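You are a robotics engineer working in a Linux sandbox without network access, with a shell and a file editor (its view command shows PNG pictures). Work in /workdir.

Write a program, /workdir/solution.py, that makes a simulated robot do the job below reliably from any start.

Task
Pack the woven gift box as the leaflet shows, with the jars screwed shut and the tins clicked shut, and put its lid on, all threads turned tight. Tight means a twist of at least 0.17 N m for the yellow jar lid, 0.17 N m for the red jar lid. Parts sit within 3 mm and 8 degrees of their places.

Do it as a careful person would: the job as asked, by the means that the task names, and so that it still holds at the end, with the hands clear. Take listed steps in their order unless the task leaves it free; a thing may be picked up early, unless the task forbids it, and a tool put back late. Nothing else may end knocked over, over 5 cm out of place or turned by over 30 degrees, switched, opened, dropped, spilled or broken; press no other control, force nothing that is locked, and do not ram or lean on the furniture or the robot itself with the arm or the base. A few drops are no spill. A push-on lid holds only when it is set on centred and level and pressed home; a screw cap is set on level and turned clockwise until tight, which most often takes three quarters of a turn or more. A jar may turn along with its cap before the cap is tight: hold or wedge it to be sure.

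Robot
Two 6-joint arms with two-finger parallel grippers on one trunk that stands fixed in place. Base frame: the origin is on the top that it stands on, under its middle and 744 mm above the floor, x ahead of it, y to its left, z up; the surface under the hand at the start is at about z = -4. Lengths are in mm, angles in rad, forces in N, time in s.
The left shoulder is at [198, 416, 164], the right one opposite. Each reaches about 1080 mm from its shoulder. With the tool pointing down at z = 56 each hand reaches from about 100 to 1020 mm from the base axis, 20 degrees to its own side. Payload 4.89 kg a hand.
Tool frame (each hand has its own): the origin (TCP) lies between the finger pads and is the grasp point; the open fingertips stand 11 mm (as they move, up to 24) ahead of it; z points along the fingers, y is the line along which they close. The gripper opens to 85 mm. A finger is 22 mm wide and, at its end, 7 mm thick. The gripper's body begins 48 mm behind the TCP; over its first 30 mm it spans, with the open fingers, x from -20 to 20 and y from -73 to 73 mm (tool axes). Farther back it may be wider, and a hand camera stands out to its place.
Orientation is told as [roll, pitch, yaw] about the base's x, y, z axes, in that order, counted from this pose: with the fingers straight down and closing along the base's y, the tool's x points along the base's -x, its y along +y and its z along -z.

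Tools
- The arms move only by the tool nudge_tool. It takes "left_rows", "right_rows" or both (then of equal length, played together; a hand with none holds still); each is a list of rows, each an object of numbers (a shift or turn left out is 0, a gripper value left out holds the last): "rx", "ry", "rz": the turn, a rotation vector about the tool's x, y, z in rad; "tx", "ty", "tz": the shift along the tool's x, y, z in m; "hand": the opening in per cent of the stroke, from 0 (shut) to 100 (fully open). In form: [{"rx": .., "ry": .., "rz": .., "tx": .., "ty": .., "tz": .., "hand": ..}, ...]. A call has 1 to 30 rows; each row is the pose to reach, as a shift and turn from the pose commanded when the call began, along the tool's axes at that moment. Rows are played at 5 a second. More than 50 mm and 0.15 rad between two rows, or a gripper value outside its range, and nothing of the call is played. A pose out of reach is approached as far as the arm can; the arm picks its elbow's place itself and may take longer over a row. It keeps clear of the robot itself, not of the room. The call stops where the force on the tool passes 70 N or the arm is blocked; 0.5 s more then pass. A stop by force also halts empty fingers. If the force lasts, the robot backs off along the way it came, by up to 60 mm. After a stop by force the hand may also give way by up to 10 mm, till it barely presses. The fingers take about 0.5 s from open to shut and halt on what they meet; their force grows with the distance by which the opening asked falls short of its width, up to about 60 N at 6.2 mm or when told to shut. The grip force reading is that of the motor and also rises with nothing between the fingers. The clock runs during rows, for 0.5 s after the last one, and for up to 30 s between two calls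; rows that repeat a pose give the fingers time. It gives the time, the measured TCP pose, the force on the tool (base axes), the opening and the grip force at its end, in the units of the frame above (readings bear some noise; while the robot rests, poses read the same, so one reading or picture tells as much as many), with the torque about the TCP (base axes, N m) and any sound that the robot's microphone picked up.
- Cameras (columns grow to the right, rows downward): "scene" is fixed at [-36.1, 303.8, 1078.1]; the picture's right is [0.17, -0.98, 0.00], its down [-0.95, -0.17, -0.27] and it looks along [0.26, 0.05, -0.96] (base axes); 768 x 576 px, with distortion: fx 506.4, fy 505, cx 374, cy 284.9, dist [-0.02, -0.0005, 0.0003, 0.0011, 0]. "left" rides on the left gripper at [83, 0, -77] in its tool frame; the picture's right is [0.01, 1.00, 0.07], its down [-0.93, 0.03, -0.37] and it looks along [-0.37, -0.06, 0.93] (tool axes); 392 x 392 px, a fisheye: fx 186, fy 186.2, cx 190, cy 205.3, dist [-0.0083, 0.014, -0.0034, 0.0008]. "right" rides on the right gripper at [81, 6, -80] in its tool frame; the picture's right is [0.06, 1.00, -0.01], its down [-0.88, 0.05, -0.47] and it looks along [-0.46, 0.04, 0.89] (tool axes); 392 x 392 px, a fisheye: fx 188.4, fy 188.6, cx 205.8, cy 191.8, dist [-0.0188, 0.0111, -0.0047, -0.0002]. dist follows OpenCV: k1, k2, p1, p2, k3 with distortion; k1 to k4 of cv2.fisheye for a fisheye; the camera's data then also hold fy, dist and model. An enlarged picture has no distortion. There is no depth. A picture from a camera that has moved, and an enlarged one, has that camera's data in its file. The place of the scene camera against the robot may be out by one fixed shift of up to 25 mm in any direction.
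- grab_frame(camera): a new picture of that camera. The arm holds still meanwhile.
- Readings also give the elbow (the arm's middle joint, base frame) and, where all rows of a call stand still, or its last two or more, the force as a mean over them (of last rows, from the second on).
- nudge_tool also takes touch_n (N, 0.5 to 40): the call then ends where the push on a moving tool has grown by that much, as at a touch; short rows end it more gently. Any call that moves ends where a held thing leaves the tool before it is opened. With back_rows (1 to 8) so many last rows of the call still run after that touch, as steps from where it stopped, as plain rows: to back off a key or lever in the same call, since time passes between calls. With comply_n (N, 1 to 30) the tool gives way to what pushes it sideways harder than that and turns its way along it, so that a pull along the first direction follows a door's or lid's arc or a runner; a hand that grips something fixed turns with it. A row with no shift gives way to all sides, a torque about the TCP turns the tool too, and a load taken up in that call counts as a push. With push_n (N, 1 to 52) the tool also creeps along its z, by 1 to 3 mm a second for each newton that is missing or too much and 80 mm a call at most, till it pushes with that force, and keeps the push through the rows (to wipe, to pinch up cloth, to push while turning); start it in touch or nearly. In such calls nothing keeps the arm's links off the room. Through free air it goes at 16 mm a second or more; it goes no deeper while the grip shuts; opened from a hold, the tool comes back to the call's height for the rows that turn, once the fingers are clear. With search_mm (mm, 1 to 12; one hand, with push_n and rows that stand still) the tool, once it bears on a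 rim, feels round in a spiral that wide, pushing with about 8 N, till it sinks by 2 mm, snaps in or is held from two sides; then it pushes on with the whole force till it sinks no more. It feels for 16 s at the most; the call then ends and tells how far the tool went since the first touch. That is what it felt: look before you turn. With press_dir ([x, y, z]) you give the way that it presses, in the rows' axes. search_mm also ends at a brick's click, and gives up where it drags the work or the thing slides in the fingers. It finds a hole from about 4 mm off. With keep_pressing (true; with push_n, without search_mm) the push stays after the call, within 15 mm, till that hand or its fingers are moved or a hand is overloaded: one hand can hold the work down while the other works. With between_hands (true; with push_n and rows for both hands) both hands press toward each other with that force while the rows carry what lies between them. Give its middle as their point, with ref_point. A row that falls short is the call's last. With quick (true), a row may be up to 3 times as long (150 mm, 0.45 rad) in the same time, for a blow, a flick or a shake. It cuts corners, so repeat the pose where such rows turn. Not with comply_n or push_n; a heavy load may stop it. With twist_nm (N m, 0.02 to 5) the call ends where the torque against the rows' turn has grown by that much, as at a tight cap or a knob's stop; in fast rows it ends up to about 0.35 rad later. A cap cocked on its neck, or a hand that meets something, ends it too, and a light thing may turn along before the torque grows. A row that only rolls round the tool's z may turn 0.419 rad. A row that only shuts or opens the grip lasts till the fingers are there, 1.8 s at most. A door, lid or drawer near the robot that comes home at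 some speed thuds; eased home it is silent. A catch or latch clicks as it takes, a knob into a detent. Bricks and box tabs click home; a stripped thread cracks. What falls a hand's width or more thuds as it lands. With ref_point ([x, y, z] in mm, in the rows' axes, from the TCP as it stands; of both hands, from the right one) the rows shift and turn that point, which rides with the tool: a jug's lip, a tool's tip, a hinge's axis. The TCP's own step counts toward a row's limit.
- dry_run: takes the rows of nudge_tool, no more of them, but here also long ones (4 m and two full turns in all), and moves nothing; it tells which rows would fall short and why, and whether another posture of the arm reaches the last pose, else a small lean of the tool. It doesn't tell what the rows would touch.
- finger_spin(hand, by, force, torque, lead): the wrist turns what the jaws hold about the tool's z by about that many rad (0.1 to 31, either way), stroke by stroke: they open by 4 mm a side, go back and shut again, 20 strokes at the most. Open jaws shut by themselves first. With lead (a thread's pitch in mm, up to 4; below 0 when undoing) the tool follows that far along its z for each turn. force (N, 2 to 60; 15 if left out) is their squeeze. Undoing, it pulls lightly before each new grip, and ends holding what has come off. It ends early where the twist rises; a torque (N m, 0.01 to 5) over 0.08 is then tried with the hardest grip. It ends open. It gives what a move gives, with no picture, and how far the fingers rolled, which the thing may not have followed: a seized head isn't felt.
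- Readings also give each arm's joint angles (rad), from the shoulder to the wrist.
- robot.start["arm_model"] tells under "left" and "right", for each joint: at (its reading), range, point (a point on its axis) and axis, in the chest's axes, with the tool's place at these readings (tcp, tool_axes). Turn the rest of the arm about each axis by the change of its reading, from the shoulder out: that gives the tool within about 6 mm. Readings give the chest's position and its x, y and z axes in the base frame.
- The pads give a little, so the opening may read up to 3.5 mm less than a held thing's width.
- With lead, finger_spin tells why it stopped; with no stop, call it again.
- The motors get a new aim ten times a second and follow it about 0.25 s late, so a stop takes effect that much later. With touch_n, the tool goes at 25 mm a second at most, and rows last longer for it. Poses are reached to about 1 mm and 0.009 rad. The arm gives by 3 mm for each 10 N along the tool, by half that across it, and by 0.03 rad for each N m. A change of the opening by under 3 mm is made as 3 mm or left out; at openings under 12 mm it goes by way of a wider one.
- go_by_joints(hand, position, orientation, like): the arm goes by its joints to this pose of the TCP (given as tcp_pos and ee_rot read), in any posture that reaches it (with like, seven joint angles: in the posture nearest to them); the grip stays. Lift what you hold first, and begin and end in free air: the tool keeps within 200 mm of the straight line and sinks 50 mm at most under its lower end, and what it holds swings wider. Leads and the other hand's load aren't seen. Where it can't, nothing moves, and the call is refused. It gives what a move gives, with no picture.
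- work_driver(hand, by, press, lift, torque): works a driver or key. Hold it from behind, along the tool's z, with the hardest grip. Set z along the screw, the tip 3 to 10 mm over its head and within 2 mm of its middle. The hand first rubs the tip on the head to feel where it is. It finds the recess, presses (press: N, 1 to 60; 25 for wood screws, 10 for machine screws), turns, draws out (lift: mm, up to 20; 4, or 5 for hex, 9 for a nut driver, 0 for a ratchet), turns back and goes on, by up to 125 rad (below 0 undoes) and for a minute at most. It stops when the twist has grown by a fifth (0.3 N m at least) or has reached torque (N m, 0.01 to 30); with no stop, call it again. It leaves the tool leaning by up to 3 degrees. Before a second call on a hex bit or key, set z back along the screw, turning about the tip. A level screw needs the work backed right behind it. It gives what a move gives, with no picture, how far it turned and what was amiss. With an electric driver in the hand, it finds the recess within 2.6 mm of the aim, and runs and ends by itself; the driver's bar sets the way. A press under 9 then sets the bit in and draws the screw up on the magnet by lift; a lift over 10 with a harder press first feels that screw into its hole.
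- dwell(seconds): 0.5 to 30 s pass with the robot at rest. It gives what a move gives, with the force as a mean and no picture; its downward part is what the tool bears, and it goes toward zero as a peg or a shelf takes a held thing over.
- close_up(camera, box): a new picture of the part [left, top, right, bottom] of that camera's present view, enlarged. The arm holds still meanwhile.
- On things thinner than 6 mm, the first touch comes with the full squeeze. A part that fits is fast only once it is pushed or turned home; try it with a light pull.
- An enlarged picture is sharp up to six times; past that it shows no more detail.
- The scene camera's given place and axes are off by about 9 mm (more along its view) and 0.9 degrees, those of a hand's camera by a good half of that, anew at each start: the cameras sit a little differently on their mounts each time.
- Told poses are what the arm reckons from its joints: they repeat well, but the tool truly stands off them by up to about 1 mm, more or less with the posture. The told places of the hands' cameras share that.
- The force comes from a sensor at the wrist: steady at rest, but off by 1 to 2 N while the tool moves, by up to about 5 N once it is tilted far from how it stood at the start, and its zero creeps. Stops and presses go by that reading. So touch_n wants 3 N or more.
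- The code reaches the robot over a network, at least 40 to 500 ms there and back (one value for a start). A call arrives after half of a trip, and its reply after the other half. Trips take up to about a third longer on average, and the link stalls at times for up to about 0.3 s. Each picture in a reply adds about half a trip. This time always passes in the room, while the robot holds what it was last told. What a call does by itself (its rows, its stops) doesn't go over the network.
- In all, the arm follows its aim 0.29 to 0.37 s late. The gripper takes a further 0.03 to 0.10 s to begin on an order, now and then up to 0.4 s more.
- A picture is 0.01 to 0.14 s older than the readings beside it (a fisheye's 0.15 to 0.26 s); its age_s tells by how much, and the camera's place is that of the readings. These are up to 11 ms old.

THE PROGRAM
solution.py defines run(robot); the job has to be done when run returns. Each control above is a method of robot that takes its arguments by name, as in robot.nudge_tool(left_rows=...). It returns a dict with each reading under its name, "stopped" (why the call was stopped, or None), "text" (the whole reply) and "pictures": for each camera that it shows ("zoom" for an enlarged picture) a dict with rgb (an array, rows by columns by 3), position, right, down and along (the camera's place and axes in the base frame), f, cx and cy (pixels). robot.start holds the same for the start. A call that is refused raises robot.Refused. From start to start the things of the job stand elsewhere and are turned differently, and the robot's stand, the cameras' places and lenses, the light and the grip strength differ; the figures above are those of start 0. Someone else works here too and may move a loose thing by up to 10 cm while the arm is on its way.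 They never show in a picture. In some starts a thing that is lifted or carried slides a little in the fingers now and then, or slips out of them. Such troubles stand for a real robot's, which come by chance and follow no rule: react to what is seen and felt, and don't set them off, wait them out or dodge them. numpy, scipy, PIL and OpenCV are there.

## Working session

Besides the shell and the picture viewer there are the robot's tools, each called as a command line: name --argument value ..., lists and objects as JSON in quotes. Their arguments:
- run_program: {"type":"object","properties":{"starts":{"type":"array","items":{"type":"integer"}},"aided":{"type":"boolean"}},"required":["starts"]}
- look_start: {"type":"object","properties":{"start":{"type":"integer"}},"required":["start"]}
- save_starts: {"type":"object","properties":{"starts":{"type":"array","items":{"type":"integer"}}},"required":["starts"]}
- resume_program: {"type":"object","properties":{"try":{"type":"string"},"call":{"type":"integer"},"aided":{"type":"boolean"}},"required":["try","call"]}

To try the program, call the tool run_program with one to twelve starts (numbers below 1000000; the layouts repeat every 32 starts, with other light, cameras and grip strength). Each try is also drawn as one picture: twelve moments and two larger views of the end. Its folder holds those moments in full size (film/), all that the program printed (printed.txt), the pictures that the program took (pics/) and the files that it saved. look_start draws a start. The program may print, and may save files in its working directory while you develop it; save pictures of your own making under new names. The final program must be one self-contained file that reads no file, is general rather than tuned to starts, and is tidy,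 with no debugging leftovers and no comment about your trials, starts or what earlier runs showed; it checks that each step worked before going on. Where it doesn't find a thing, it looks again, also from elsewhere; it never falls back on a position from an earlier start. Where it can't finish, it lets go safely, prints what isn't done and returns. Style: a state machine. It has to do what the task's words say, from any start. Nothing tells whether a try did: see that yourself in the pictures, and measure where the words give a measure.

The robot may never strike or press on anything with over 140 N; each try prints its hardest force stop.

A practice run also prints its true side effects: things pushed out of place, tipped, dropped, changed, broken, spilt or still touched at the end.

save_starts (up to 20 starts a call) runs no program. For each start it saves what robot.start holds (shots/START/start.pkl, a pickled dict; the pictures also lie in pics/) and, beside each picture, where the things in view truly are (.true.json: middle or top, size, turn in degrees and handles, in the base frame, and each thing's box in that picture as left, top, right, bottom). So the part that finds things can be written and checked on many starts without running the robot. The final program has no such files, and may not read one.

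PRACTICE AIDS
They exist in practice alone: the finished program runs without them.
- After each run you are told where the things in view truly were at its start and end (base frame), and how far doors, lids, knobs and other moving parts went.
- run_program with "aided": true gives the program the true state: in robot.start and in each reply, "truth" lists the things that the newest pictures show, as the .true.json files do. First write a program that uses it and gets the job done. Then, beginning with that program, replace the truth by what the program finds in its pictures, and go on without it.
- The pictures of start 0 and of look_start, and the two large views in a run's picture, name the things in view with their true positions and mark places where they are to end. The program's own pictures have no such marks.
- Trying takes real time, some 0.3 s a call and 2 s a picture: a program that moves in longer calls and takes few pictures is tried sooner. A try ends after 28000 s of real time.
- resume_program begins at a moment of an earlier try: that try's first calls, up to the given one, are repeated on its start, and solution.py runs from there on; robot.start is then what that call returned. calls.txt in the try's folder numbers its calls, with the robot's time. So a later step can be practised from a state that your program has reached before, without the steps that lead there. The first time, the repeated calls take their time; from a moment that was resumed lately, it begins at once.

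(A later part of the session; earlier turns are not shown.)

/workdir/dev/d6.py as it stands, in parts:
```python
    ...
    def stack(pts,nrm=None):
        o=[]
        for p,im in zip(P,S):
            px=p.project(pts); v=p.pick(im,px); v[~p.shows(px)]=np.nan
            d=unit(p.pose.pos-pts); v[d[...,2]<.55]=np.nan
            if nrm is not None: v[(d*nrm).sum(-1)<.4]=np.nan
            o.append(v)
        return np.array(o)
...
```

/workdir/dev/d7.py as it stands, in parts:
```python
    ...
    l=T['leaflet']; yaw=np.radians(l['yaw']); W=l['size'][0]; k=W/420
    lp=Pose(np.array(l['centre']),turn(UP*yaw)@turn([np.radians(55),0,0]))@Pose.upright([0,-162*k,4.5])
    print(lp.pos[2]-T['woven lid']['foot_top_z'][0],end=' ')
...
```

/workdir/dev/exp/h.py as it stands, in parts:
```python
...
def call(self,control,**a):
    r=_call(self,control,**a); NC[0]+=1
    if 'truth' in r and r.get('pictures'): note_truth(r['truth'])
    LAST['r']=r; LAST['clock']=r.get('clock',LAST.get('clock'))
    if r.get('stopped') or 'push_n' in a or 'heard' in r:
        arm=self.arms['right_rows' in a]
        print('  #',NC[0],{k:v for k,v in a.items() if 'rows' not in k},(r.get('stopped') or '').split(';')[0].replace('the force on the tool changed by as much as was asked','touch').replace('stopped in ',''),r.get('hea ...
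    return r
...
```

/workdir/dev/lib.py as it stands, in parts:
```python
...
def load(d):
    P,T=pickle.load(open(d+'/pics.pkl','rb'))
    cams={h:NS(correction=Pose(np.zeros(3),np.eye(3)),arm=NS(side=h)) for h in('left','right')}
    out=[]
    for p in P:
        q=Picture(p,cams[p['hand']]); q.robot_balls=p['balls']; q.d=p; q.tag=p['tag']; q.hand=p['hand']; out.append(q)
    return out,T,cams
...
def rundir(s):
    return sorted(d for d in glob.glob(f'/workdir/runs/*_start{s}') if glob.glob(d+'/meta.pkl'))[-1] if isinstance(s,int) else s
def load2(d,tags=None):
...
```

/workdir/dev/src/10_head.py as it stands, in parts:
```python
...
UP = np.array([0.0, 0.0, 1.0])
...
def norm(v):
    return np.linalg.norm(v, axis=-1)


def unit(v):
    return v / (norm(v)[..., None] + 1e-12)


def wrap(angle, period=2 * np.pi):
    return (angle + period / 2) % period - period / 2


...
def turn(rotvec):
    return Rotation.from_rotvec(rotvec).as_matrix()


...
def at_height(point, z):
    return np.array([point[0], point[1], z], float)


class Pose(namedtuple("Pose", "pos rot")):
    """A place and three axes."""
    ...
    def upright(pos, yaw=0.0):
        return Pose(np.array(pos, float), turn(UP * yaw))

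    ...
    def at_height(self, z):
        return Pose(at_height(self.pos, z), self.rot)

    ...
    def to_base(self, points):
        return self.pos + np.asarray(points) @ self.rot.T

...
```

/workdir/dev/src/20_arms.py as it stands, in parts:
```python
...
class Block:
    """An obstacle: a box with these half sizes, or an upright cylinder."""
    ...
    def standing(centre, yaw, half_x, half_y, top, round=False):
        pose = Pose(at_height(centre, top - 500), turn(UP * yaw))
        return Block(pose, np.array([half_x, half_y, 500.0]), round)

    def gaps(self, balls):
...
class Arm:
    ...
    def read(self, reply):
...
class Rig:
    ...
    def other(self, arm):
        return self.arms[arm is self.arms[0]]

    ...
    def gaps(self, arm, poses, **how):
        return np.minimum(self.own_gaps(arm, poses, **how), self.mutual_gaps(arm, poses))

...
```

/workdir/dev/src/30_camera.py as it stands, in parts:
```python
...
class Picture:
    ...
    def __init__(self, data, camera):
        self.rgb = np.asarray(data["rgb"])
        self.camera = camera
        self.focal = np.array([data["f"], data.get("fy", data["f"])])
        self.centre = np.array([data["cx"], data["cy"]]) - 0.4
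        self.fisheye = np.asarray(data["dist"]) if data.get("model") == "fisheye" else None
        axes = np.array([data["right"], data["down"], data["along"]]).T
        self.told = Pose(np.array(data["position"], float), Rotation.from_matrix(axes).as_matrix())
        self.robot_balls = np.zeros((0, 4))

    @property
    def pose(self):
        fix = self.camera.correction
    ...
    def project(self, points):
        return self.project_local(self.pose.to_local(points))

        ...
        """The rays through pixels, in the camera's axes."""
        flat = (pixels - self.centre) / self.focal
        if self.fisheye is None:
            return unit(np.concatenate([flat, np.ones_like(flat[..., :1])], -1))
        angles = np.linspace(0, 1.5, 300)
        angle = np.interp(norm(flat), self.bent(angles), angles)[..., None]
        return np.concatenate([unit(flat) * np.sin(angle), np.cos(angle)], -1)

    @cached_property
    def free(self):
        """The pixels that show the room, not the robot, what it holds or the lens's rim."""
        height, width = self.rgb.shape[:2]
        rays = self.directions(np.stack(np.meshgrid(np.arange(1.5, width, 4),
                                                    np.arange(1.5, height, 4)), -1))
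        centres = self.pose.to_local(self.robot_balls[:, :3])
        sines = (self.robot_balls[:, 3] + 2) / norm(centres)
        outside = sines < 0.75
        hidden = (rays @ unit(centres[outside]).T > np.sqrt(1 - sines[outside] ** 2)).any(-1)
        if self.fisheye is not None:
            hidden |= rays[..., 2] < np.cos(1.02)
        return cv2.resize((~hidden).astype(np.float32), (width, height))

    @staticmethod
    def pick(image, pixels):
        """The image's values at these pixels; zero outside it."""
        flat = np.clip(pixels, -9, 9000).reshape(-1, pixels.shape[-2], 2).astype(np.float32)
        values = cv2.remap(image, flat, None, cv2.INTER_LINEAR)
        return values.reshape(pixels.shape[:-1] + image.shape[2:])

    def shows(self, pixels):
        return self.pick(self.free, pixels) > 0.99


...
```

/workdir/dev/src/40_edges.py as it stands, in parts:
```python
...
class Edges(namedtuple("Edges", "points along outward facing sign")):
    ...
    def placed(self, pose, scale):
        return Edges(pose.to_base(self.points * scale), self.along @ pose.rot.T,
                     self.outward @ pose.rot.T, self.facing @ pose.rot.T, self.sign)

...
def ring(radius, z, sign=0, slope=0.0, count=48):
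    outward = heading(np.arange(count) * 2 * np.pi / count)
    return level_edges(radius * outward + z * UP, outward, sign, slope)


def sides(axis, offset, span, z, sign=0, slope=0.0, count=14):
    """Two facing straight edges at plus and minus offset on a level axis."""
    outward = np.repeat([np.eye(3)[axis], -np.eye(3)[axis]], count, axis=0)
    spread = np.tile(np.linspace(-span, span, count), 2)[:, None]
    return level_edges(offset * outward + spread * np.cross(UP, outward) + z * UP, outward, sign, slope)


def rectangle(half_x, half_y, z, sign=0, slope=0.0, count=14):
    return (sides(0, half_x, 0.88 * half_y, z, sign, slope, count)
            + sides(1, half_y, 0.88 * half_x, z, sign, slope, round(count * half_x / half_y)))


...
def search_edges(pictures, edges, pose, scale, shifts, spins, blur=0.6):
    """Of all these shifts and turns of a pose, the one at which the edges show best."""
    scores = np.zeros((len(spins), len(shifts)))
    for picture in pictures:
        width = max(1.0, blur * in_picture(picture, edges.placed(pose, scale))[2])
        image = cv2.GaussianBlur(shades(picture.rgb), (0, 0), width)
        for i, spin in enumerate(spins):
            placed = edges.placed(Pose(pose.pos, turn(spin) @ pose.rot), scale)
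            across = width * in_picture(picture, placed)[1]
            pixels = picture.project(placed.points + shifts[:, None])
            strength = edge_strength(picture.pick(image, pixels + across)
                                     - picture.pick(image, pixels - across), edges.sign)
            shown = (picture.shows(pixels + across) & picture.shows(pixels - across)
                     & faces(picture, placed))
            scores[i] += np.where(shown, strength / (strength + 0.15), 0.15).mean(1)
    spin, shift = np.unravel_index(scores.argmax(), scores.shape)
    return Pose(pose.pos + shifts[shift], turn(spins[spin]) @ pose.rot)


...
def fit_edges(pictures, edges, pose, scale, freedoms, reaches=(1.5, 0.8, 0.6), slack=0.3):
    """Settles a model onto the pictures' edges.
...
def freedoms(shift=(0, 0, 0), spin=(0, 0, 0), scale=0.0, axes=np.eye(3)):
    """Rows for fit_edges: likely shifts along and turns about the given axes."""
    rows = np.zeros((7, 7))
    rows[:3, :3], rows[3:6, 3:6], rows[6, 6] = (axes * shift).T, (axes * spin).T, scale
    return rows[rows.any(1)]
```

View /workdir/v/a.png

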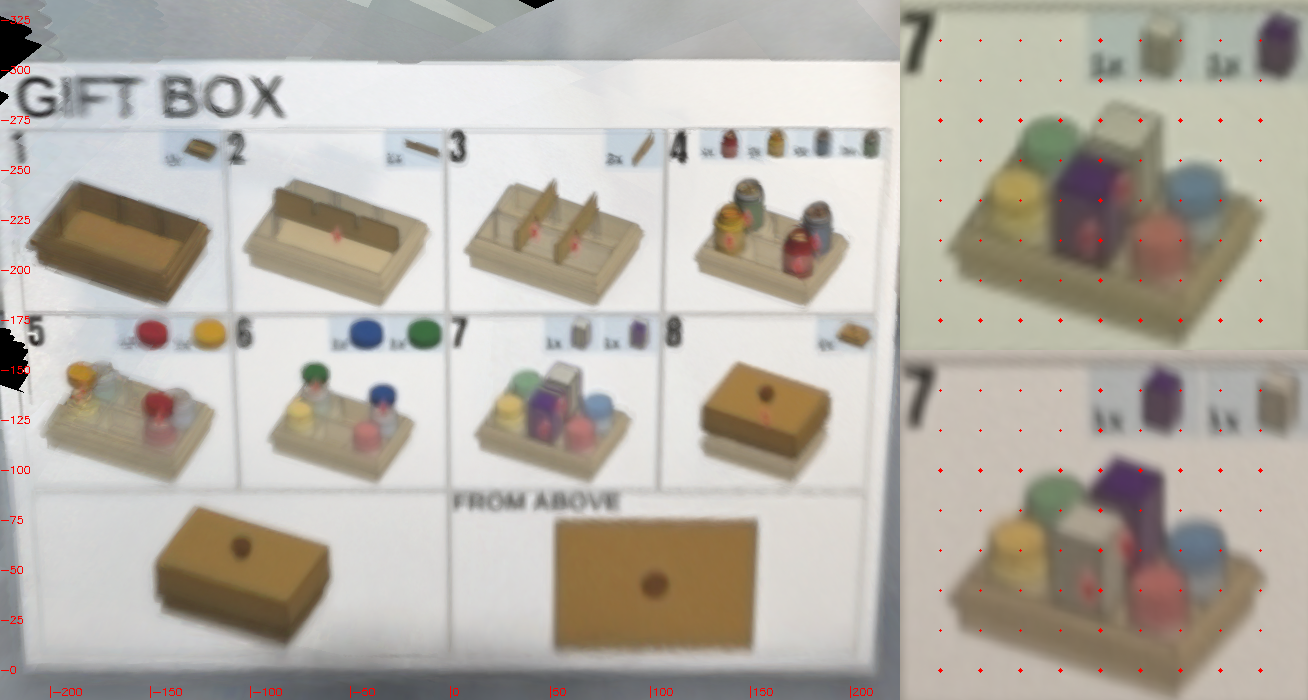

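```bash
cd /workdir; sed -i 's/@Pose.upright(\[0,-162\*k,4.5\])/@Pose(np.array([0,-162*k,5.5]),turn([np.radians(5),0,0]))/; s/-r\[3\]>6/-r[3]>3/g' dev/d7.py; python3 dev/d7.py; cat dev/layouts.py | head -30
```

```text
2.6084114142251735 3.0807422489905605 2.7679978707684256 3.083956516422745 2.771212138200596 2.6148399490895287 2.930798594743834 2.660535477262215 
rows [272.0, 184.5, 171.5, 96.5, 96.0, 11.0]
cols [-198.0, -126.5, -101.0, -26.0, 0.5, 75.0, 101.5]
import json,pickle,numpy as np,cv2
def things(s):
    T={}
    for c in ['scene','left','right']:
        for t in json.load(open(f'/workdir/shots/{s}/pics/000_{c}.true.json'))['things']:
            T.setdefault((t['name'],tuple(t.get('centre',t.get('top')))),t)
    return list(T.values())
if __name__=='__main__':
    from collections import Counter
    C=Counter()
    ims=[]
    for s in range(32):
        T=things(s)
        im=np.full((190,380,3),255,np.uint8)
        P=lambda x,y:(int((950-y)/4),int((700-x)/4))
        for b in (420,-420):
            cv2.circle(im,P(60,b),75//4,(150,150,150),-1); cv2.circle(im,P(60,b),850//4,(200,200,200),1);cv2.circle(im,P(60,b),250//4,(200,200,200),1)
        cv2.circle(im,P(0,0),50//4,(0,0,0),-1)
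        for t in T:
            C[t['name']]+=1
            n=t['name']
            col=(0,200,230) if 'yellow' in n else (0,0,255) if 'red' in n else (0,160,0) if 'green' in n else (255,0,0) if 'blue' in n else (160,0,160) if 'purple' in n else (100,100,100) if 'white' in n else (30,100,160) if 'woven' in n or 'divid' in n else (0,0,0)
            if 'size' not in t: print(s,t); continue
            c=t['centre'];sz=t['size'];a=np.radians(t['yaw'])
            if 'jar' in n or 'tin' in n: cv2.circle(im,P(*c[:2]),int(sz[0]/8),col,1 if 'lid' in n else -1)
            else:
                pts=[P(c[0]+i*sz[0]/2*np.cos(a)-j*sz[1]/2*np.sin(a),c[1]+i*sz[0]/2*np.sin(a)+j*sz[1]/2*np.cos(a)) for i,j in((1,1),(1,-1),(-1,-1),(-1,1))]
                cv2.polylines(im,[np.array(pts)],True,col,1)
                if n=='woven lid': cv2.circle(im,P(*c[:2]),3,col,-1)
            if t['tilt']>1 and n!='rhizome': print(s,t)
```

View /workdir/v/a.png

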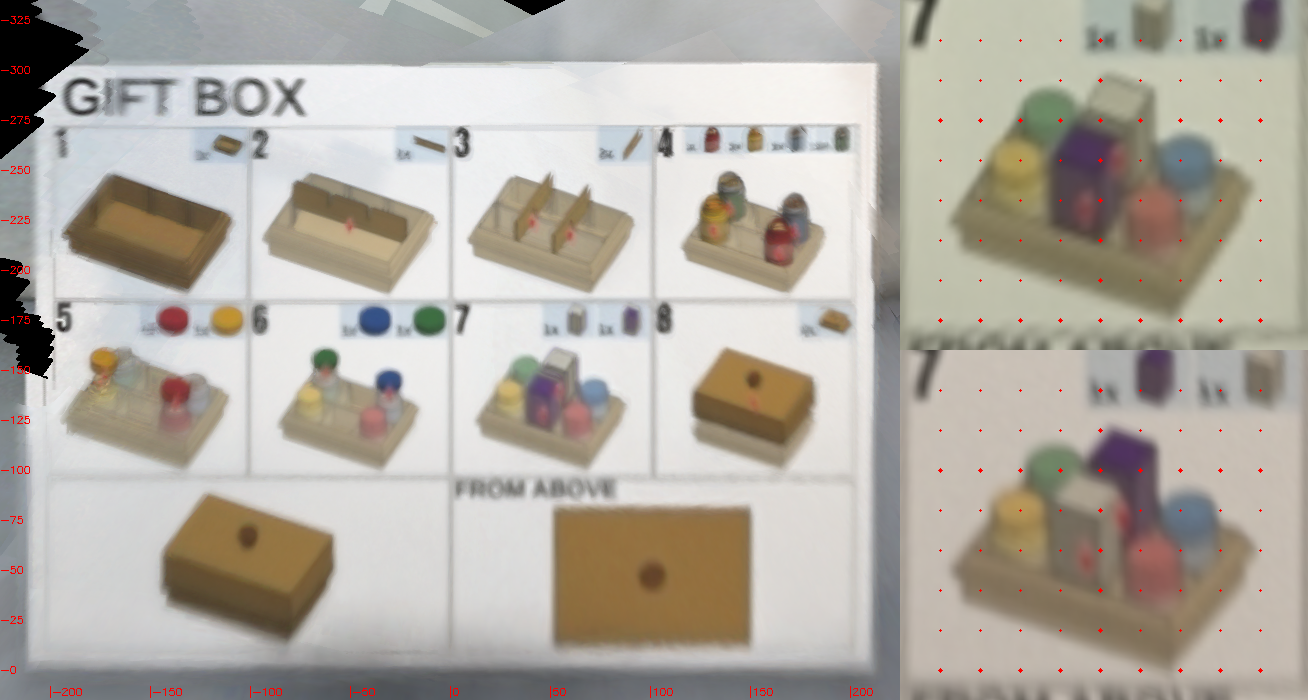

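```bash
cd /workdir
cat > dev/src/50_things.py <<'E'
# ---------------------------------------------------------------- the things

class Tint(namedtuple("Tint", "hue vividness lightness")):
    """Ranges of colour, taken against the table's grey; the hue is in degrees."""

    def match(self, colours):
        hue = np.degrees(np.arctan2(colours[..., 2], colours[..., 1]))
        hue = wrap(hue - np.mean(self.hue), 360) + np.mean(self.hue)
        values = hue, norm(colours[..., 1:]), colours[..., 0]
        return np.exp(-sum(((value - np.clip(value, *limits)) / soft) ** 2
                           for value, limits, soft in zip(values, self, (8, 0.06, 0.12))))


WOOD = Tint((55, 82), (0.28, 0.8), (-0.9, 0.45))
PALE_WOOD = Tint((58, 85), (0.28, 0.7), (-0.15, 0.5))
DARK_WOOD = Tint((30, 75), (0.2, 0.6), (-0.9, -0.05))
PAPER = Tint((-180, 180), (0.0, 0.13), (0.25, 1.5))


@dataclass(frozen=True, eq=False)
class Shape:
    """A kind of thing at scale 1, with its origin in the middle of its foot."""
    half: tuple
    height: float
    period: float             # the turn after which it looks the same; 0 if it is round
    top: tuple                # half sizes and height of the coloured patch seen from above
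    edges: Edges
    mark: Edges = None        # where a second colour shows, such as a label's
    width: float = 0.0        # between the fingers
    depth: float = 0.0        # of the fingertips under its highest point
    squeeze: float = 0.0      # by which the opening asked falls short of its width
    hold_at: float = 0.0      # how far from its middle it is taken

    def corners(self, margin=0.0):
        signs = np.array(list(itertools.product((-1, 1), (-1, 1), (0, 1))))
        return signs * [self.half[0] + margin, self.half[1] + margin, self.height]

    def outline(self, margin):
        """Points that far outside the rim of the top patch, as many on each side."""
        half_x, half_y, z = self.top
        if not self.period:
            return ring(half_x + margin, z).points
        along = np.clip(0.06 * half_x / abs(margin), 1, 4) * margin
        return (sides(0, half_x + along, 0.6 * half_y, z, count=24)
                + sides(1, half_y + margin, 0.85 * half_x, z, count=24)).points


SIDE_ON = 1.8
FLOOR, RIM, LEDGE = 4.0, 50.0, 34.5
CELL = np.array([57.0, 28.4])


def divider(half, hold_at):
    edges = sides(1, 1.5, half - 4, 42, 1, count=24) + sides(0, half, 0.8, 41.5, count=6)
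    return Shape((half, 1.5), 42, np.pi, (half, 1.5, 42), edges, None, 3, 16, 9, hold_at)


def cap(radius, top, below=None):
    edges = ring(radius, top - 1, slope=-0.2) + ring(radius, top - 15, slope=SIDE_ON)
    half = radius if below is None else below.half[0]
    return Shape((half, half), top, 0, (radius, radius, top), edges, None, 2 * radius, 10, 8)


BOX = Shape((94.1, 65.5), RIM, np.pi, (90, 62, 45), rectangle(83.7, 55.2, RIM, -1))
WOVEN_LID = Shape((94.6, 66), 84, np.pi, (93, 65, 62), rectangle(92.4, 64.2, 62),
                  ring(6, 83, count=12), 25, 14, 25)
LONG_DIVIDER, SHORT_DIVIDER = divider(83, 0), divider(54.5, 22)
HOLDER = Shape((46, 46), 19, np.pi / 2, (48, 48, 22), rectangle(45, 45, 19))
JAR = Shape((22, 22), 72, 0, (20, 20, 58),
            ring(21, 55.5) + ring(22, 46, slope=SIDE_ON) + ring(22, 10, slope=SIDE_ON),
            ring(22, 43.7, slope=1.95) + ring(22, 12, slope=1.95), 34.6, 12, 4)
TIN = Shape((21, 21), 72, 0, (15, 15, 64),
            ring(17.9, 72, 1) + ring(17.1, 72, -1) + ring(21, 62.5, 1, -0.9, 24)
            + ring(21.1, 56.5, slope=SIDE_ON) + ring(21.1, 3, slope=SIDE_ON),
            ring(21, 52.7, slope=1.95) + ring(21, 6, slope=1.95), 38, 12, 4)
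JAR_LID, TIN_LID = cap(20.5, 15), cap(21, 15)
SHUT_JAR, SHUT_TIN = cap(20.5, 75, JAR), cap(21, 75, TIN)
CARTON = Shape((20, 20), 75, np.pi / 2, (20, 20, 75),
               rectangle(20, 20, 75) + rectangle(20, 20, 0, slope=SIDE_ON), None, 40, 12, 1.2)

SHEET = Pose(np.array([-101.2, -21.7, 6.0]), turn([np.pi / 3, 0, 0]))
LEAFLET = Shape((49, 17), 75, 2 * np.pi, (49, 34, 43.5),
                rectangle(49.2, 34.3, 0, -1).placed(SHEET @ Pose.upright([101.2, 43.3, 0]), 1)
                + rectangle(210, 149, 0, 1).placed(SHEET @ Pose.upright([0, 149, 0]), 1),
                (sides(0, 178, 30, 0) + sides(0, 25, 30, 0)).placed(SHEET @ Pose.upright([0, 45, 0]), 1))


@dataclass(eq=False)
class Thing:
    name: str
    shape: Shape
    tint: Tint
    mark_tint: Tint = None
    pose: Pose = None
    scale: float = 1.0

    def points(self, local):
        return self.pose.to_base(np.asarray(local) * self.scale)

    @property
    def block(self):
        half_x, half_y, height = self.scale * np.r_[self.shape.half, self.shape.height]
        return Block.standing(self.pose.pos, self.pose.bearing, half_x, half_y,
                              self.pose.pos[2] + height, not self.shape.period)


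def all_things():
    return {thing.name: thing for thing in (
        Thing("woven lid", WOVEN_LID, WOOD, DARK_WOOD),
        Thing("box", BOX, WOOD),
        Thing("leaflet", LEAFLET, WOOD, PAPER),
        Thing("yellow jar", JAR, Tint((60, 78), (0.64, 1.5), (-0.35, 0.15)),
              Tint((62, 90), (0.45, 1.5), (-0.8, 0.1))),
        Thing("red jar", JAR, Tint((60, 78), (0.36, 0.58), (-0.08, 0.3)),
              Tint((5, 45), (0.3, 1.3), (-1.2, -0.1))),
        Thing("green tin", TIN, Tint((60, 80), (0.27, 0.55), (-0.4, 0.15)),
              Tint((125, 185), (0.15, 0.7), (-1.2, -0.1))),
        Thing("blue tin", TIN, Tint((45, 68), (0.27, 0.55), (-0.5, 0.1)),
              Tint((-135, -100), (0.16, 0.9), (-1.2, -0.1))),
        Thing("yellow lid", JAR_LID, Tint((68, 88), (0.58, 1.8), (-0.3, 0.4))),
        Thing("red lid", JAR_LID, Tint((8, 47), (0.48, 1.2), (-0.6, 0.1))),
        Thing("green lid", TIN_LID, Tint((142, 175), (0.24, 0.7), (-0.65, 0.1))),
        Thing("blue lid", TIN_LID, Tint((-130, -106), (0.34, 0.9), (-0.55, 0.2))),
        Thing("purple carton", CARTON, Tint((-66, -34), (0.26, 0.6), (-0.45, 0.15))),
        Thing("white carton", CARTON, PAPER),
        Thing("divider holder", HOLDER, DARK_WOOD),
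        Thing("long divider", LONG_DIVIDER, PALE_WOOD),
        Thing("first short divider", SHORT_DIVIDER, PALE_WOOD),
        Thing("second short divider", SHORT_DIVIDER, PALE_WOOD))}


E
cat > dev/src/60_finder.py <<'E'
# ---------------------------------------------------------------- finding things in pictures

WORK_AREA = np.array([[-110.0, -450.0], [700.0, 980.0]])


def colours(pictures, points, facing=None):
    """For each picture the shades at these points, masked where it does not show them well."""
    found = []
    for picture in pictures:
        pixels, sight = picture.project(points), unit(picture.pose.pos - points)
        shown = picture.shows(pixels) & (sight[..., 2] > 0.5)
        if facing is not None:
            shown &= (sight * facing).sum(-1) > 0
        found.append(np.ma.array(picture.pick(picture.shades, pixels) - picture.cast,
                                 mask=np.repeat(~shown[..., None], 3, -1)))
    return np.ma.stack(found)


def grid(area, step, z):
    xs, ys = (np.arange(low, high, step) for low, high in np.transpose(area))
    return np.stack(np.meshgrid(xs, ys, [z], indexing="ij"), -1)[:, :, 0]


class Ground:
    """The shades all over the table, by which each picture's colour cast is taken out."""

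    STEP = 8.0

    def __init__(self, pictures, z):
        self.points = grid(WORK_AREA, self.STEP, z)
        seen = colours(pictures, self.points)
        casts = np.zeros((len(pictures), 1, 1, 3))
        for _ in range(4):
            self.shades = np.ma.median(seen - casts, 0)
            casts = np.ma.median(seen - self.shades, (1, 2), keepdims=True).filled(0)
        ahead = norm(self.points[..., :2] - [280, 150]) < 280
        samples = self.shades[ahead].compressed().reshape(-1, 3)
        grey = np.median(samples, 0)
        for _ in range(8):
            grey = np.average(samples, 0, np.exp(-norm((samples - grey) / [0.3, 0.05, 0.05]) ** 2))
        self.shades -= grey
        for picture in pictures:
            self.balance(picture)

    @cached_property
    def bare(self):
        """Where nothing but the table's grey was seen."""
        return norm(self.shades.filled(9) / [0.5, 0.12, 0.12]) < 1

    def balance(self, picture):
        change = (colours([picture], self.points)[0] - self.shades)[self.bare]
        picture.cast = picture.cast + np.ma.median(change, 0).filled(0)
        return picture


def likeness(pictures, thing):
    """How well the colours at the thing's pose suit it, from 0 to 1."""
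    shape = thing.shape
    inside = thing.points(shape.outline(-0.5 * min(shape.top[:2])))
    seen = colours(pictures, inside).compressed().reshape(-1, 3)
    score = thing.tint.match(seen).sum() / (len(seen) + 1)
    if shape.mark is not None:
        mark = shape.mark.placed(thing.pose, thing.scale)
        seen = colours(pictures, mark.points, mark.facing).compressed().reshape(-1, 3)
        score *= min(1.0, 3 * (thing.mark_tint.match(seen).sum() + 0.5) / (len(seen) + 3))
    return score


def patches(pictures, thing, area, step, foot):
    """Poses at which a patch of the thing's colour and outline stands out, the clearest first."""
    shape, half = thing.shape, np.array(thing.shape.top[:2])
    points = grid(area, step, foot + shape.top[2] * thing.scale)
    seen = colours(pictures, points)
    shown = ~seen.mask[..., 0]
    share = ((thing.tint.match(seen.data) * shown).sum(0) / (shown.sum(0) + 0.3)).astype(np.float32)
    margin = min(0.3 * half.min() + 1, 10)
    yaws = np.arange(0, min(shape.period, np.pi) or 1e-9, 1.5 * margin / half.max())
    reach = int((norm(half) + 4 * margin) * thing.scale / step) + 2
    scores = []
    for yaw in yaws:
        kernel = np.zeros((2 * reach + 1,) * 2, np.float32)
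        for side, weight in ((-margin, 1.0), (1.5 * margin, -0.7)):
            cells = np.rint(shape.outline(side) @ turn(UP * yaw).T * thing.scale / step).astype(int)
            np.add.at(kernel, (cells[:, 0] + reach, cells[:, 1] + reach), weight / len(cells))
        scores.append(cv2.filter2D(share, -1, kernel, borderType=cv2.BORDER_CONSTANT))
    best, yaw = np.max(scores, 0), yaws[np.argmax(scores, 0)] - np.pi
    peaks = (best == ndimage.maximum_filter(best, int((half.min() + 20) / step))) & (best > 0.2)
    order = np.argsort(-best[peaks])
    return [(score, Pose.upright(at_height(point, foot), yaw))
            for score, point, yaw in zip(best[peaks][order], points[peaks][order], yaw[peaks][order])]


def sightings(pictures, thing, others, area, step, foot, unsure=0.0):
    """Places where the thing may stand, clear of the others, with their scores; the best first."""
    found = []
    size = norm(thing.shape.edges.points[:, :2]).max()
    free = freedoms((step, step, 2), (0, 0, 0.1 * bool(thing.shape.period)), unsure)
    for score, pose in patches(pictures, thing, area, step, foot):
        middle = np.r_[pose.pos, 0.6 * min(thing.shape.half)]
        if any(other.block.gaps(middle) < 0 for other in others):
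            continue
        near = sorted((p for p in pictures if p.shows(p.project(pose.pos[None] + 30 * UP))[0]),
                      key=lambda p: norm(p.pose.pos - pose.pos))[:6] or pictures
        reaches = np.geomspace(step + (0.02 + unsure) * size, 0.6 * step, 4)
        fit = fit_edges(near, thing.shape.edges, pose, thing.scale, free, reaches, 0.15 + 0.15 * step)
        guess = replace(thing, pose=fit.pose, scale=fit.scale)
        found.append((np.sqrt(score * likeness(near, guess)) * fit.support, guess))
        if len(found) == 8:
            break
    return sorted(found, key=lambda item: -item[0])


E
python3 - <<'E'
import re
p='/workdir/dev/src/30_camera.py'; s=open(p).read()
s=s.replace("""        self.robot_balls = np.zeros((0, 4))

""","""        self.robot_balls = np.zeros((0, 4))
        self.cast = np.zeros(3, np.float32)

""",1)
s=s.replace('''    @cached_property
    def free(self):''','''    @cached_property
    def shades(self):
        """Brightness and two colour axes, as logarithms, so that steps don't depend on the light."""
        axes = np.array([[1, 1, 1], [2.4, -2.4, 0], [1.2, 1.2, -2.4]], np.float32) / 3
        return np.log(self.rgb.astype(np.float32) + 20) @ axes.T

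    @cached_property
    def free(self):''')
open(p,'w').write(s)
p='/workdir/dev/src/40_edges.py'; s=open(p).read()
s=re.sub(r'def shades\(rgb\):.*?axes\.T\n\n\n','',s,flags=re.S).replace('shades(picture.rgb)','picture.shades')
open(p,'w').write(s)
E
cat >> dev/lib.py <<'E'
TN={'box':'woven gift box','yellow jar':'yellow turmeric jar','red jar':'red ginger jar','green tin':'green fingerroot tin','blue tin':'blue galangal tin','yellow lid':'yellow jar lid','red lid':'red jar lid','green lid':'green tin lid','blue lid':'blue tin lid','purple carton':'purple tea carton','white carton':'white tea carton','divider holder':'short divider 1'}
E
cat > dev/d8.py <<'E'
exec(open('dev/lib.py').read())
import collections
R=collections.defaultdict(list)
for s in (96,100,101,104,105,106,108,109,110,115,123,127):
    P,T,c=load2(s,'survey'); F=pickle.load(open(rundir(s)+'/fix.pkl','rb')); t0=time.time()
    for h in c: c[h].correction=Pose(*F[h])
    G=Ground(P,-4); done=[]
    for n,t in list(all_things().items())[:-3]:
        S=sightings(P,t,done,WORK_AREA,4,-4,.05); tt=T.get(TN.get(n,n))
        if not S: R[n].append('none'); continue
        g=S[0][1]; done.append(g); ctr=g.points([-101,74,0]) if n=='leaflet' else g.pose.pos
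        R[n].append('%2d/%-2d %3s'%(100*S[0][0],100*S[1][0] if len(S)>1 else 0,int(norm(ctr[:2]-tt['centre'][:2])) if tt else '?'))
    print(round(time.time()-t0,1),end=' ')
print()
for n,v in R.items(): print('%-14s'%n,' |'.join(v))
E
python3 dev/d8.py
```

```text
10.4 10.6 10.5 9.9 11.2 10.6 10.3 9.9 10.8 10.6 10.7 10.4 
woven lid      90/40   0 |75/51   0 |72/45   1 |84/28   0 |92/37   0 |89/42   0 |87/45   0 |88/32   0 |88/27   1 |87/34   0 |78/40   0 |90/41   0
box            64/18   0 |85/21   0 |83/19   1 |81/16   0 |88/10   0 |85/13   0 |69/23   0 |81/13   0 |66/18   0 |62/11   0 |73/6    0 |77/11   0
leaflet        73/20 784 |65/19   ? |66/20   1 |78/23   1 |77/24   1 |77/22   0 |75/7    1 |77/25   ? |79/19 750 |72/22   0 |63/16   0 |70/18   0
yellow jar     44/8    1 |53/4    0 |64/15   1 |66/4    0 |39/5    1 |56/4    0 |50/3    0 |64/6    0 |54/12   0 |33/9    0 |61/10   0 |54/10   0
red jar        61/2    0 |78/10   0 |63/2    0 |56/5    0 |28/3    0 |76/2    0 |39/2    0 |57/3    0 |33/1    0 |78/0    0 |70/1    1 |60/2    1
green tin      30/6    3 |33/1    0 |28/4    2 |33/2    0 |33/2    1 |31/5    0 |30/2    0 |31/4    0 |21/3    1 |29/3    0 |17/1    4 |32/5    0
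blue tin       23/1    2 |33/1    0 |32/1    1 |32/2    0 |20/1    1 |30/1    0 |23/1    3 |27/1    0 |35/1    0 |32/1    0 |23/1    0 |25/2    0
yellow lid     53/22   3 |51/17   0 |68/19   0 |86/25   0 |72/25   0 |70/21   0 |63/19   1 |76/20   0 |66/28   0 |74/19   0 |63/14   0 |61/27   1
red lid        87/16   0 |81/11   0 |83/8    0 |82/17   0 |78/14   0 |79/7    0 |76/6    1 |73/5    0 |54/15   1 |68/14   1 |73/6    0 |83/13   0
green lid      78/5    0 |89/3    0 |54/0    0 |69/5    0 |84/9    0 |80/4    0 |65/8    0 |79/0    0 |65/11   1 |77/4    1 |40/0    0 |59/0    1
blue lid       82/0    0 |93/12   0 |76/0    0 |93/4    0 |81/11   0 |84/4    0 |65/0    0 |75/19   0 |53/0    0 |82/12   0 |65/8    0 |92/5    0
purple carton  81/0    1 |81/0    0 |82/0    0 |17/0    3 |74/0    0 |92/0    0 |78/0    0 |88/0    0 |66/0    0 |77/0    1 |80/0    0 |76/0    0
white carton   86/22   0 |77/26   0 |75/23   0 |73/24   0 |60/26   0 |85/25   0 |64/23   0 |69/32   0 |81/22   0 |54/23   1 |80/21   1 |85/17   0
divider holder 57/51 622 |47/10  33 |47/25  33 |47/12  36 |51/18  42 |59/18  31 |50/47 580 |57/32  34 |40/28 608 |51/16  33 |60/54  34 |52/12  57
```

```bash
cd /workdir; cat dev/exp/e5d.py dev/exp/e5f.py; grep -v truth runs/015_start60/log.txt | cut -c1-230 | sed 's/the force on the tool changed by as much as was asked/touch/' | head -90
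```

```text
def main(robot):
    x=X(robot); rig,arm,cam=x.rig,x.arm,x.cam
    x.T=T=[dict(t) for t in robot.start['truth'] if 'size' in t and shape(t)]
    for t in T: t['pose']=Pose.upright(at_height(t['centre'],t['foot_top_z'][0]),np.radians(t['yaw']))
    x.box=box=x.get('woven gift')[0]; x.s=box['size'][0]/188.2
    SH['tin']=((21,21),72,ring(17.9,72,1)+ring(17.1,72,-1),38,12,4)
    for a in rig.arms: rig.unfold(a)
    spot=at_height(box['pose'].pos,150); y0=arm.mirror*arm.polar(Pose.down(spot,0))[0]; pics=[]
    for dy,lean,dz in ((-2.5,0,0),(-1.9,.3,20),(-1.25,0,40),(-.6,-.3,30),(0,0,0),(.6,.3,0),(1.25,0,40),(1.9,-.3,30),(2.5,0,0)):
        g=Pose.down(spot+UP*dz,y0+dy,lean)
        if rig.own_gaps(arm,[g])[0]<15: continue
        rig.travel(arm,g,150,rest=3)
        pics+=[rec(cam.frame(),'sweep',arm),x.zoom(box,box['pose'],'sweepz',25)]
    print('cal',calibrate(cam,pics),cam.correction.pos,turn_vector(cam.correction.rot)*1000)
    f=fit_edges(pics[1::2],SH['box'][2],box['pose'],x.s,freedoms((2,2,2),(0,0,.02),.01),reaches=(2.5,1.5,.8,.6))
    print('box',f.pose.pos,box['pose'].pos,f.scale,x.s,f.support); dz=f.pose.pos[2]-box['pose'].pos[2]
    for t in T: t['pose']=t['pose'].shifted(UP*dz)
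    box['pose']=f.pose; x.s=f.scale; x.save()
    by=box['pose'].bearing
    for n,i,j in (('yellow turm',-1,-1),('red gin',1,-1),('blue gal',1,1)):
        t=x.get(n)[0]
        x.pick(t,x.easy(t))
        tg=x.cell(i,j); g=x.over(t,tg,by+np.pi/2,0,58)
        print(rig.feel(arm,g.ahead(3),5,4)); x.st('down'); x.leave(t,tg); x.save()
    for cap,jar,push in (('yellow jar lid','yellow turm',20),('red jar lid','red gin',45)):
        t=x.get(cap)[0]; j=x.get(jar)[0]
        x.pick(t,x.easy(t))
        y0=arm.mirror*arm.polar(Pose.down(j['pose'].pos,0))[0]+2.9
        x.look(j,y0,'target',250)
        tg=j['pose'].shifted(UP*72*x.s); g=x.over(t,tg,y0,0,8)
        print(rig.feel(arm,g.ahead(16),4,1.5)); x.st('down'); x.zoom(t,arm.pose@x.grip,'on',20); x.tr(jar); x.tr(cap)
        for k in range(8):
            if k==4:
                z=arm.pose; rig.move(arm,z.ahead(-.5)); rig.grip(arm,41*x.s+6); rig.move(arm,z.ahead(-20)); rig.travel(arm,z.ahead(-20).turned(5.76),z.pos[2]); rig.feel(arm,arm.aim.ahead(20),6,5); rig.grip(arm,41*x.s-8); x.st('regrip')
            a=arm.aim
            r=rig.follow(arm,[a.turned(-1.44*u) for u in np.linspace(1/14,1,14)],push_n=push,twist_nm=.25); x.st('turn %d'%k)
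            x.zoom(t,arm.pose@x.grip,'turn',20); x.tr(jar); x.tr(cap)
            if r:
                print(LAST['r']['text'][:100]); rig.call('dwell',seconds=1); x.st('dwell')
                for m in range(4):
                    a=arm.aim; r=rig.follow(arm,[a.turned(-.1*u) for u in np.linspace(1/3,1,3)],push_n=push); x.st('more'); x.zoom(t,arm.pose@x.grip,'turn',20); x.tr(jar); x.tr(cap)
                break
        rig.move(arm,arm.pose.ahead(-.5)); x.st('eased')
        x.leave(t,tg); x.save()
    t=x.get('blue tin')[0]; j=x.get('blue gal')[0]
    x.pick(t,x.easy(t)); x.look(j,by+np.pi/2,'target',250)
    tg=j['pose'].shifted(UP*72*x.s); g=x.over(t,tg,by+np.pi/2,0,8)
    print(rig.feel(arm,g.ahead(16),4,1.5)); x.st('down'); x.zoom(t,arm.pose@x.grip,'on',20); x.tr('blue')
    for F in (10,20,30,40,50):
        rig.follow(arm,[arm.aim],rest=5,push_n=F); x.st('press'); x.zoom(t,arm.pose@x.grip,'on',20); x.tr('blue tin')
    rig.move(arm,arm.pose.ahead(-.5)); x.st('eased'); x.leave(t,tg); x.save()
    for n,j in (('white',-1),('purple',1)):
        t=x.get(n)[0]; x.pick(t,1.5); x.look(box,by,'target',300)
        tg=x.cell(0,j); g=x.over(t,tg,by,np.pi/2,80)
        print(rig.feel(arm,g.ahead(3),4,3)); x.st('down'); x.leave(t,tg,4); x.save()
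    t=x.get('woven lid')[0]; x.pick(t,0); x.look(box,by+np.pi/2,'target',320)
    tg=x.cell(0,0,34); g=x.over(t,tg,by+np.pi/2,np.pi,60)
    print(rig.feel(arm,g.ahead(6),6,3)); x.st('down'); x.leave(t,tg,14); x.save()
def main(robot):
    x=X(robot); rig,arm,cam=x.rig,x.arm,x.cam; x.load('013_start60/state_29.pkl'); box=x.box; by=box['pose'].bearing
    SH['tin']=((21,21),72,ring(17.9,72,1)+ring(17.1,72,-1),38,12,4)
    t=x.get('yellow turm')[0]; tg=x.cell(-1,-1)
    def see(tag): x.st(tag); x.zoom(t,tg,tag,20); x.tr('yellow turm')
    see('down'); rig.grip(arm,40); see('open'); rig.move(arm,arm.aim.ahead(-5)); see('up5'); rig.move(arm,arm.aim.ahead(-40),15); see('up45')
    j=x.get('green fing')[0]; x.pick(j,x.easy(j)); tg=x.cell(-1,1); g=x.over(j,tg,by+np.pi/2,0,58)
    rig.feel(arm,g.ahead(3),5,4); x.st('down'); x.leave(j,tg)
    t=x.get('green tin')[0]
    x.pick(t,x.easy(t)); x.look(j,by+np.pi/2,'target',250)
    tg=j['pose'].shifted(UP*72*x.s); g=x.over(t,tg,by+np.pi/2,0,8)
    assert rig.feel(arm,g.ahead(16),4,1.5); x.st('down'); x.zoom(t,arm.pose@x.grip,'on',20); x.tr('green')
    for F in (8,16,24,32,40,50):
        rig.follow(arm,[arm.aim],rest=7,push_n=F); x.st('press'); x.zoom(t,arm.pose@x.grip,'on',20); x.tr('green tin')
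    rig.move(arm,arm.pose.ahead(-1)); x.st('eased'); x.leave(t,tg); x.save()
    for n,j in (('white',-1),('purple',1)):
        t=x.get(n)[0]; x.pick(t,1.5); x.look(box,by,'target',300)
        tg=x.cell(0,j); g=x.over(t,tg,by,np.pi/2,80)
        print(rig.feel(arm,g.ahead(3),4,3)); x.st('down'); x.leave(t,tg,4); x.save()
    t=x.get('woven lid')[0]; x.pick(t,0); x.look(box,by+np.pi/2,'target',320)
    tg=x.cell(0,0,34); g=x.over(t,tg,by+np.pi/2,np.pi,60)
    print(rig.feel(arm,g.ahead(6),6,3)); x.st('down'); x.leave(t,tg,14); x.save(); x.look(t,by+np.pi/2,'end',320)
/workdir/runs/015_start60 True
down # 1 pos [330.   88.   83.7] yaw -0.133 lean [2. 2.] F [-0.1  0.2  1. ] T [-0.05 -0.08  0.01] open 31.9 21.9
open # 3 pos [329.9  88.   83.6] yaw -0.133 lean [2. 2.] F [-0.26  0.23  0.41] T [-0.01 -0.02 -0.01] open 40.0 0.1
up5 # 5 pos [329.8  87.9  88.6] yaw -0.133 lean [2. 2.] F [-0.7 -0.6 -0.7] T [ 0.1  -0.1  -0.01] open 40.0 0.1
up45 # 7 pos [329.6  88.1 128.5] yaw -0.133 lean [ 2. -0.] F [-0.3 -0.7 -1.3] T [ 0.14 -0.03 -0.02] open 40.0 0.1
look green fingerroot tin [ 178.29 -192.24    0.86] d [-0.71 -2.24  0.  ] yaw -114.00 sup 0.53 1.00
touched False
at grasp # 15 pos [ 178.1 -192.3   79.2] yaw -2.798 lean [2. 4.] F [-0.5 -0.1  0.6] T [ 0.01 -0.07  0.02] open 52.8 0.2
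gripped (w 35.2) # 16 pos [ 178.  -192.3   79.3] yaw -2.798 lean [2. 4.] F [-0.58  0.11  0.98] T [ 0.02 -0.03  0.01] open 34.4 19.4
grip [-0.02 -0.12 78.44]
lifted # 18 pos [ 177.9 -192.3  203.8] yaw -2.798 lean [2. 4.] F [ 0.02 -0.55  0.12] T [ 0.12  0.04 -0.01] open 34.4 20.0
hover, goal [382.1   80.86  83.01] # 23 pos [381.9  80.5 141.6] yaw -0.135 lean [0. 0.] F [-0.21 -0.03 -0.17] T [-0.02 -0.03  0.01] open 34.4 19.3
  # 24 nudge_tool {'touch_n': 5} | stopped in row 16 (left hand): touch {'clock': 104.6}
down # 24 pos [382.   80.6  84.1] yaw -0.135 lean [0. 0.] F [-0.7  0.2  2.1] T [-0.03 -0.11  0.04] open 34.4 20.0
    want [382.13  80.85   4.57]
look green tin lid [335.65 164.34   0.86] d [-0.35 -0.66  0.  ] yaw -78.00 sup 1.00 1.00
touched False
at grasp # 33 pos [335.7 164.8  27.5] yaw -1.799 lean [ 2. -0.] F [-0.1 -0.2  0.1] T [ 0.04 -0.02  0.03] open 57.1 0.1
gripped (w 38.9) # 34 pos [336.  164.4  27.7] yaw -1.799 lean [ 2. -0.] F [-0.11 -0.89  0.94] T [ 0.16 -0.04  0.04] open 38.9 55.9
grip [-0.14 -0.39 26.83]
lifted # 36 pos [335.4 164.4 151.4] yaw -1.799 lean [ 2. -0.] F [ 0.15 -0.14 -0.33] T [ 0.04  0.04 -0.01] open 38.9 56.3
look green fingerroot tin [382.89  82.34   4.57] d [0.77 1.49 0.  ] yaw -97.69 sup 0.47 1.00
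hover, goal [382.76  82.36  98.17] # 42 pos [383.1  82.  106.7] yaw -0.138 lean [-1.  0.] F [-0.43 -0.14  0.59] T [ 0.03 -0.05  0.02] open 38.9 56.7
  # 43 nudge_tool {'touch_n': 4} | stopped in row 8 (left hand): touch {'clock': 135.8}
down # 43 pos [383.2  81.7  99.5] yaw -0.138 lean [-1.  0.] F [-0.1  0.   1.1] T [-0.03  0.01  0.04] open 38.9 56.3
  # 45 nudge_tool {'push_n': 8} |  {'clock': 138.4}
press # 45 pos [383.1  82.1  99.2] yaw -0.138 lean [-5.  0.] F [-0.88 -0.28  7.15] T [-0.06  0.06  0.05] open 38.9 56.6
  # 47 nudge_tool {'push_n': 16} |  {'clock': 141.0}
press # 47 pos [383.3  81.7  98.5] yaw -0.138 lean [-9.  1.] F [-1.64 -0.58 14.54] T [-0.05  0.19  0.03] open 38.9 56.2
  # 49 nudge_tool {'push_n': 24} |  {'clock': 143.7}
press # 49 pos [383.6  81.4  88.8] yaw -0.136 lean [ -1. -11.] F [-1.11  0.08 17.7 ] T [-0.02 -0.09  0.03] open 38.9 56.2
  # 51 nudge_tool {'push_n': 32} |  {'clock': 146.3, 'heard': 'snap'}
press # 51 pos [384.4  81.5  87.8] yaw -0.136 lean [ -2. -14.] F [-2.08  1.31 29.94] T [ 0.06 -0.14  0.03] open 38.9 56.2
  # 53 nudge_tool {'push_n': 40} |  {'clock': 148.9}
press # 53 pos [385.2  80.8  87.6] yaw -0.136 lean [  0. -18.] F [-2.12  1.45 38.64] T [ 0.16 -0.13  0.02] open 38.9 56.3
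  # 55 nudge_tool {'push_n': 50} |  {'clock': 151.5}
press # 55 pos [386.2  80.5  87.4] yaw -0.136 lean [ -4. -19.] F [-2.9   0.61 48.92] T [ 0.14 -0.05  0.02] open 38.9 56.5
eased # 57 pos [384.   81.8  87.9] yaw -0.138 lean [ -2. -12.] F [ 1.7 -1.2 10.6] T [ 0.04 -0.32  0.  ] open 38.9 56.1
    want [382.89  82.34  71.34]
STATE 60 None
look white tea carton [ 242.07 -109.88    0.86] d [0.07 1.12 0.  ] yaw -137.81 sup 1.00 1.00
touched False
at grasp # 66 pos [ 242.5 -109.8   81.3] yaw 0.735 lean [-2.  0.] F [ 0.1 -0.8 -0.3] T [0.12 0.03 0.02] open 55.6 0.1
gripped (w 37.1) # 67 pos [ 242.5 -109.8   81.5] yaw 0.735 lean [-2.  0.] F [-0.6  -0.63  0.82] T [ 0.12 -0.09  0.02] open 36.8 5.1
grip [ 0.37  0.39 80.63]
lifted # 69 pos [ 242.2 -109.8  205.4] yaw 0.735 lean [-2.  0.] F [-0.42 -0.03 -0.35] T [ 0.06 -0.06  0.  ] open 36.8 5.4
look woven gift box [349.78  31.41   0.86] d [ 0.83 -0.59  0.  ] yaw -97.93 sup 0.86 1.00
hover, goal [323.65  34.67  85.21] # 75 pos [323.7  35.  165.3] yaw -1.710 lean [2. 3.] F [ 0.1  -0.22  0.1 ] T [0.04 0.01 0.03] open 36.8 5.5
  # 76 nudge_tool {'touch_n': 4} | stopped in row 28 (left hand): touch {'clock': 188.5}
True
down # 76 pos [324.   34.7  86.2] yaw -1.710 lean [2. 3.] F [-0.2 -0.9  1.2] T [ 0.1  -0.02  0.05] open 36.8 5.0
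    want [323.7   35.04   4.57]
STATE 79 None
look purple tea carton [524.53 203.94   0.86] d [-0.47  0.94  0.  ] yaw -178.28 sup 1.00 1.00
touched False
at grasp # 86 pos [524.8 203.6  80.7] yaw 1.606 lean [-2. -3.] F [-0.8 -1.1  0.9] T [ 0.15 -0.11  0.02] open 55.6 0.1
gripped (w 37.1) # 87 pos [524.8 203.6  80.8] yaw 1.597 lean [-2. -2.] F [-0.56 -0.62  1.53] T [ 0.06 -0.05  0.03] open 37.2 2.7
grip [-0.19  0.42 79.94]
lifted # 89 pos [524.1 203.3 204.5] yaw 1.597 lean [-2. -4.] F [-0.46 -0.59 -0.47] T [ 0.08 -0.03  0.01] open 36.8 2.9
look woven gift box [349.93  31.47   0.86] d [0.14 0.06 0.  ] yaw -97.90 sup 0.76 1.00
hover, goal [376.04  28.04  84.51] # 96 pos [376.4  28.1 164.9] yaw -1.711 lean [ 3. -4.] F [-0.96 -0.16  0.1 ] T [ 0.03 -0.15  0.02] open 36.8 2.7
  # 97 nudge_tool {'touch_n': 4} | stopped in row 28 (left hand): touch {'clock': 229.6}
True
down # 97 pos [376.9  27.9  85.6] yaw -1.711 lean [ 3. -4.] F [ 0.1 -0.1  0.1] T [-0.03  0.    0.02] open 36.8 2.8
    want [376.01  27.85   4.57]
STATE 100 None
look woven lid [ 338.06 -266.64    0.86] d [0.06 0.36 0.  ] yaw -95.94 sup 0.76 1.00
touched False
at grasp # 106 pos [ 337.8 -267.    87. ] yaw -0.100 lean [ 1. -2.] F [-0.7  0.1  0.8] T [-0.01 -0.09  0.02] open 40.8 0.0
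gripped (w 23.2) # 107 pos [ 337.8 -266.9   87.2] yaw -0.099 lean [-2.  6.] F [-0.79 -0.39  1.33] T [0.1  0.   0.01] open 23.2 82.0
grip [-0.75  0.46 86.33]
lifted # 109 pos [ 338.8 -266.4  211.2] yaw -0.100 lean [3. 7.] F [-0.12 -0.59 -0.35] T [ 0.08 -0.04 -0.02] open 23.2 81.7
look woven gift box [349.9   31.34   0.86] d [-0.03 -0.13  0.  ] yaw -97.86 sup 0.56 1.00
hover, goal [349.15  31.44 118.72] # 115 pos [348.8  32.  178.4] yaw -0.136 lean [2. 5.] F [ 0.11 -0.79 -0.45] T [0.08 0.02 0.04] open 23.2 81.5
  # 116 nudge_tool {'touch_n': 6} | stopped in row 22 (left hand): touch {'clock': 261.6}
True
down # 116 pos [349.5  31.1 118.9] yaw -0.136 lean [-1.  5.] F [-0.5 -0.7  1.9] T [ 0.1  -0.08  0.  ] open 23.2 81.4
    want [349.9   31.34  32.39]
STATE 119 None
look woven lid [349.4   31.37  32.39] d [-0.5   0.03  0.  ] yaw -97.46 sup 0.46 1.00
212.99882817268372
```

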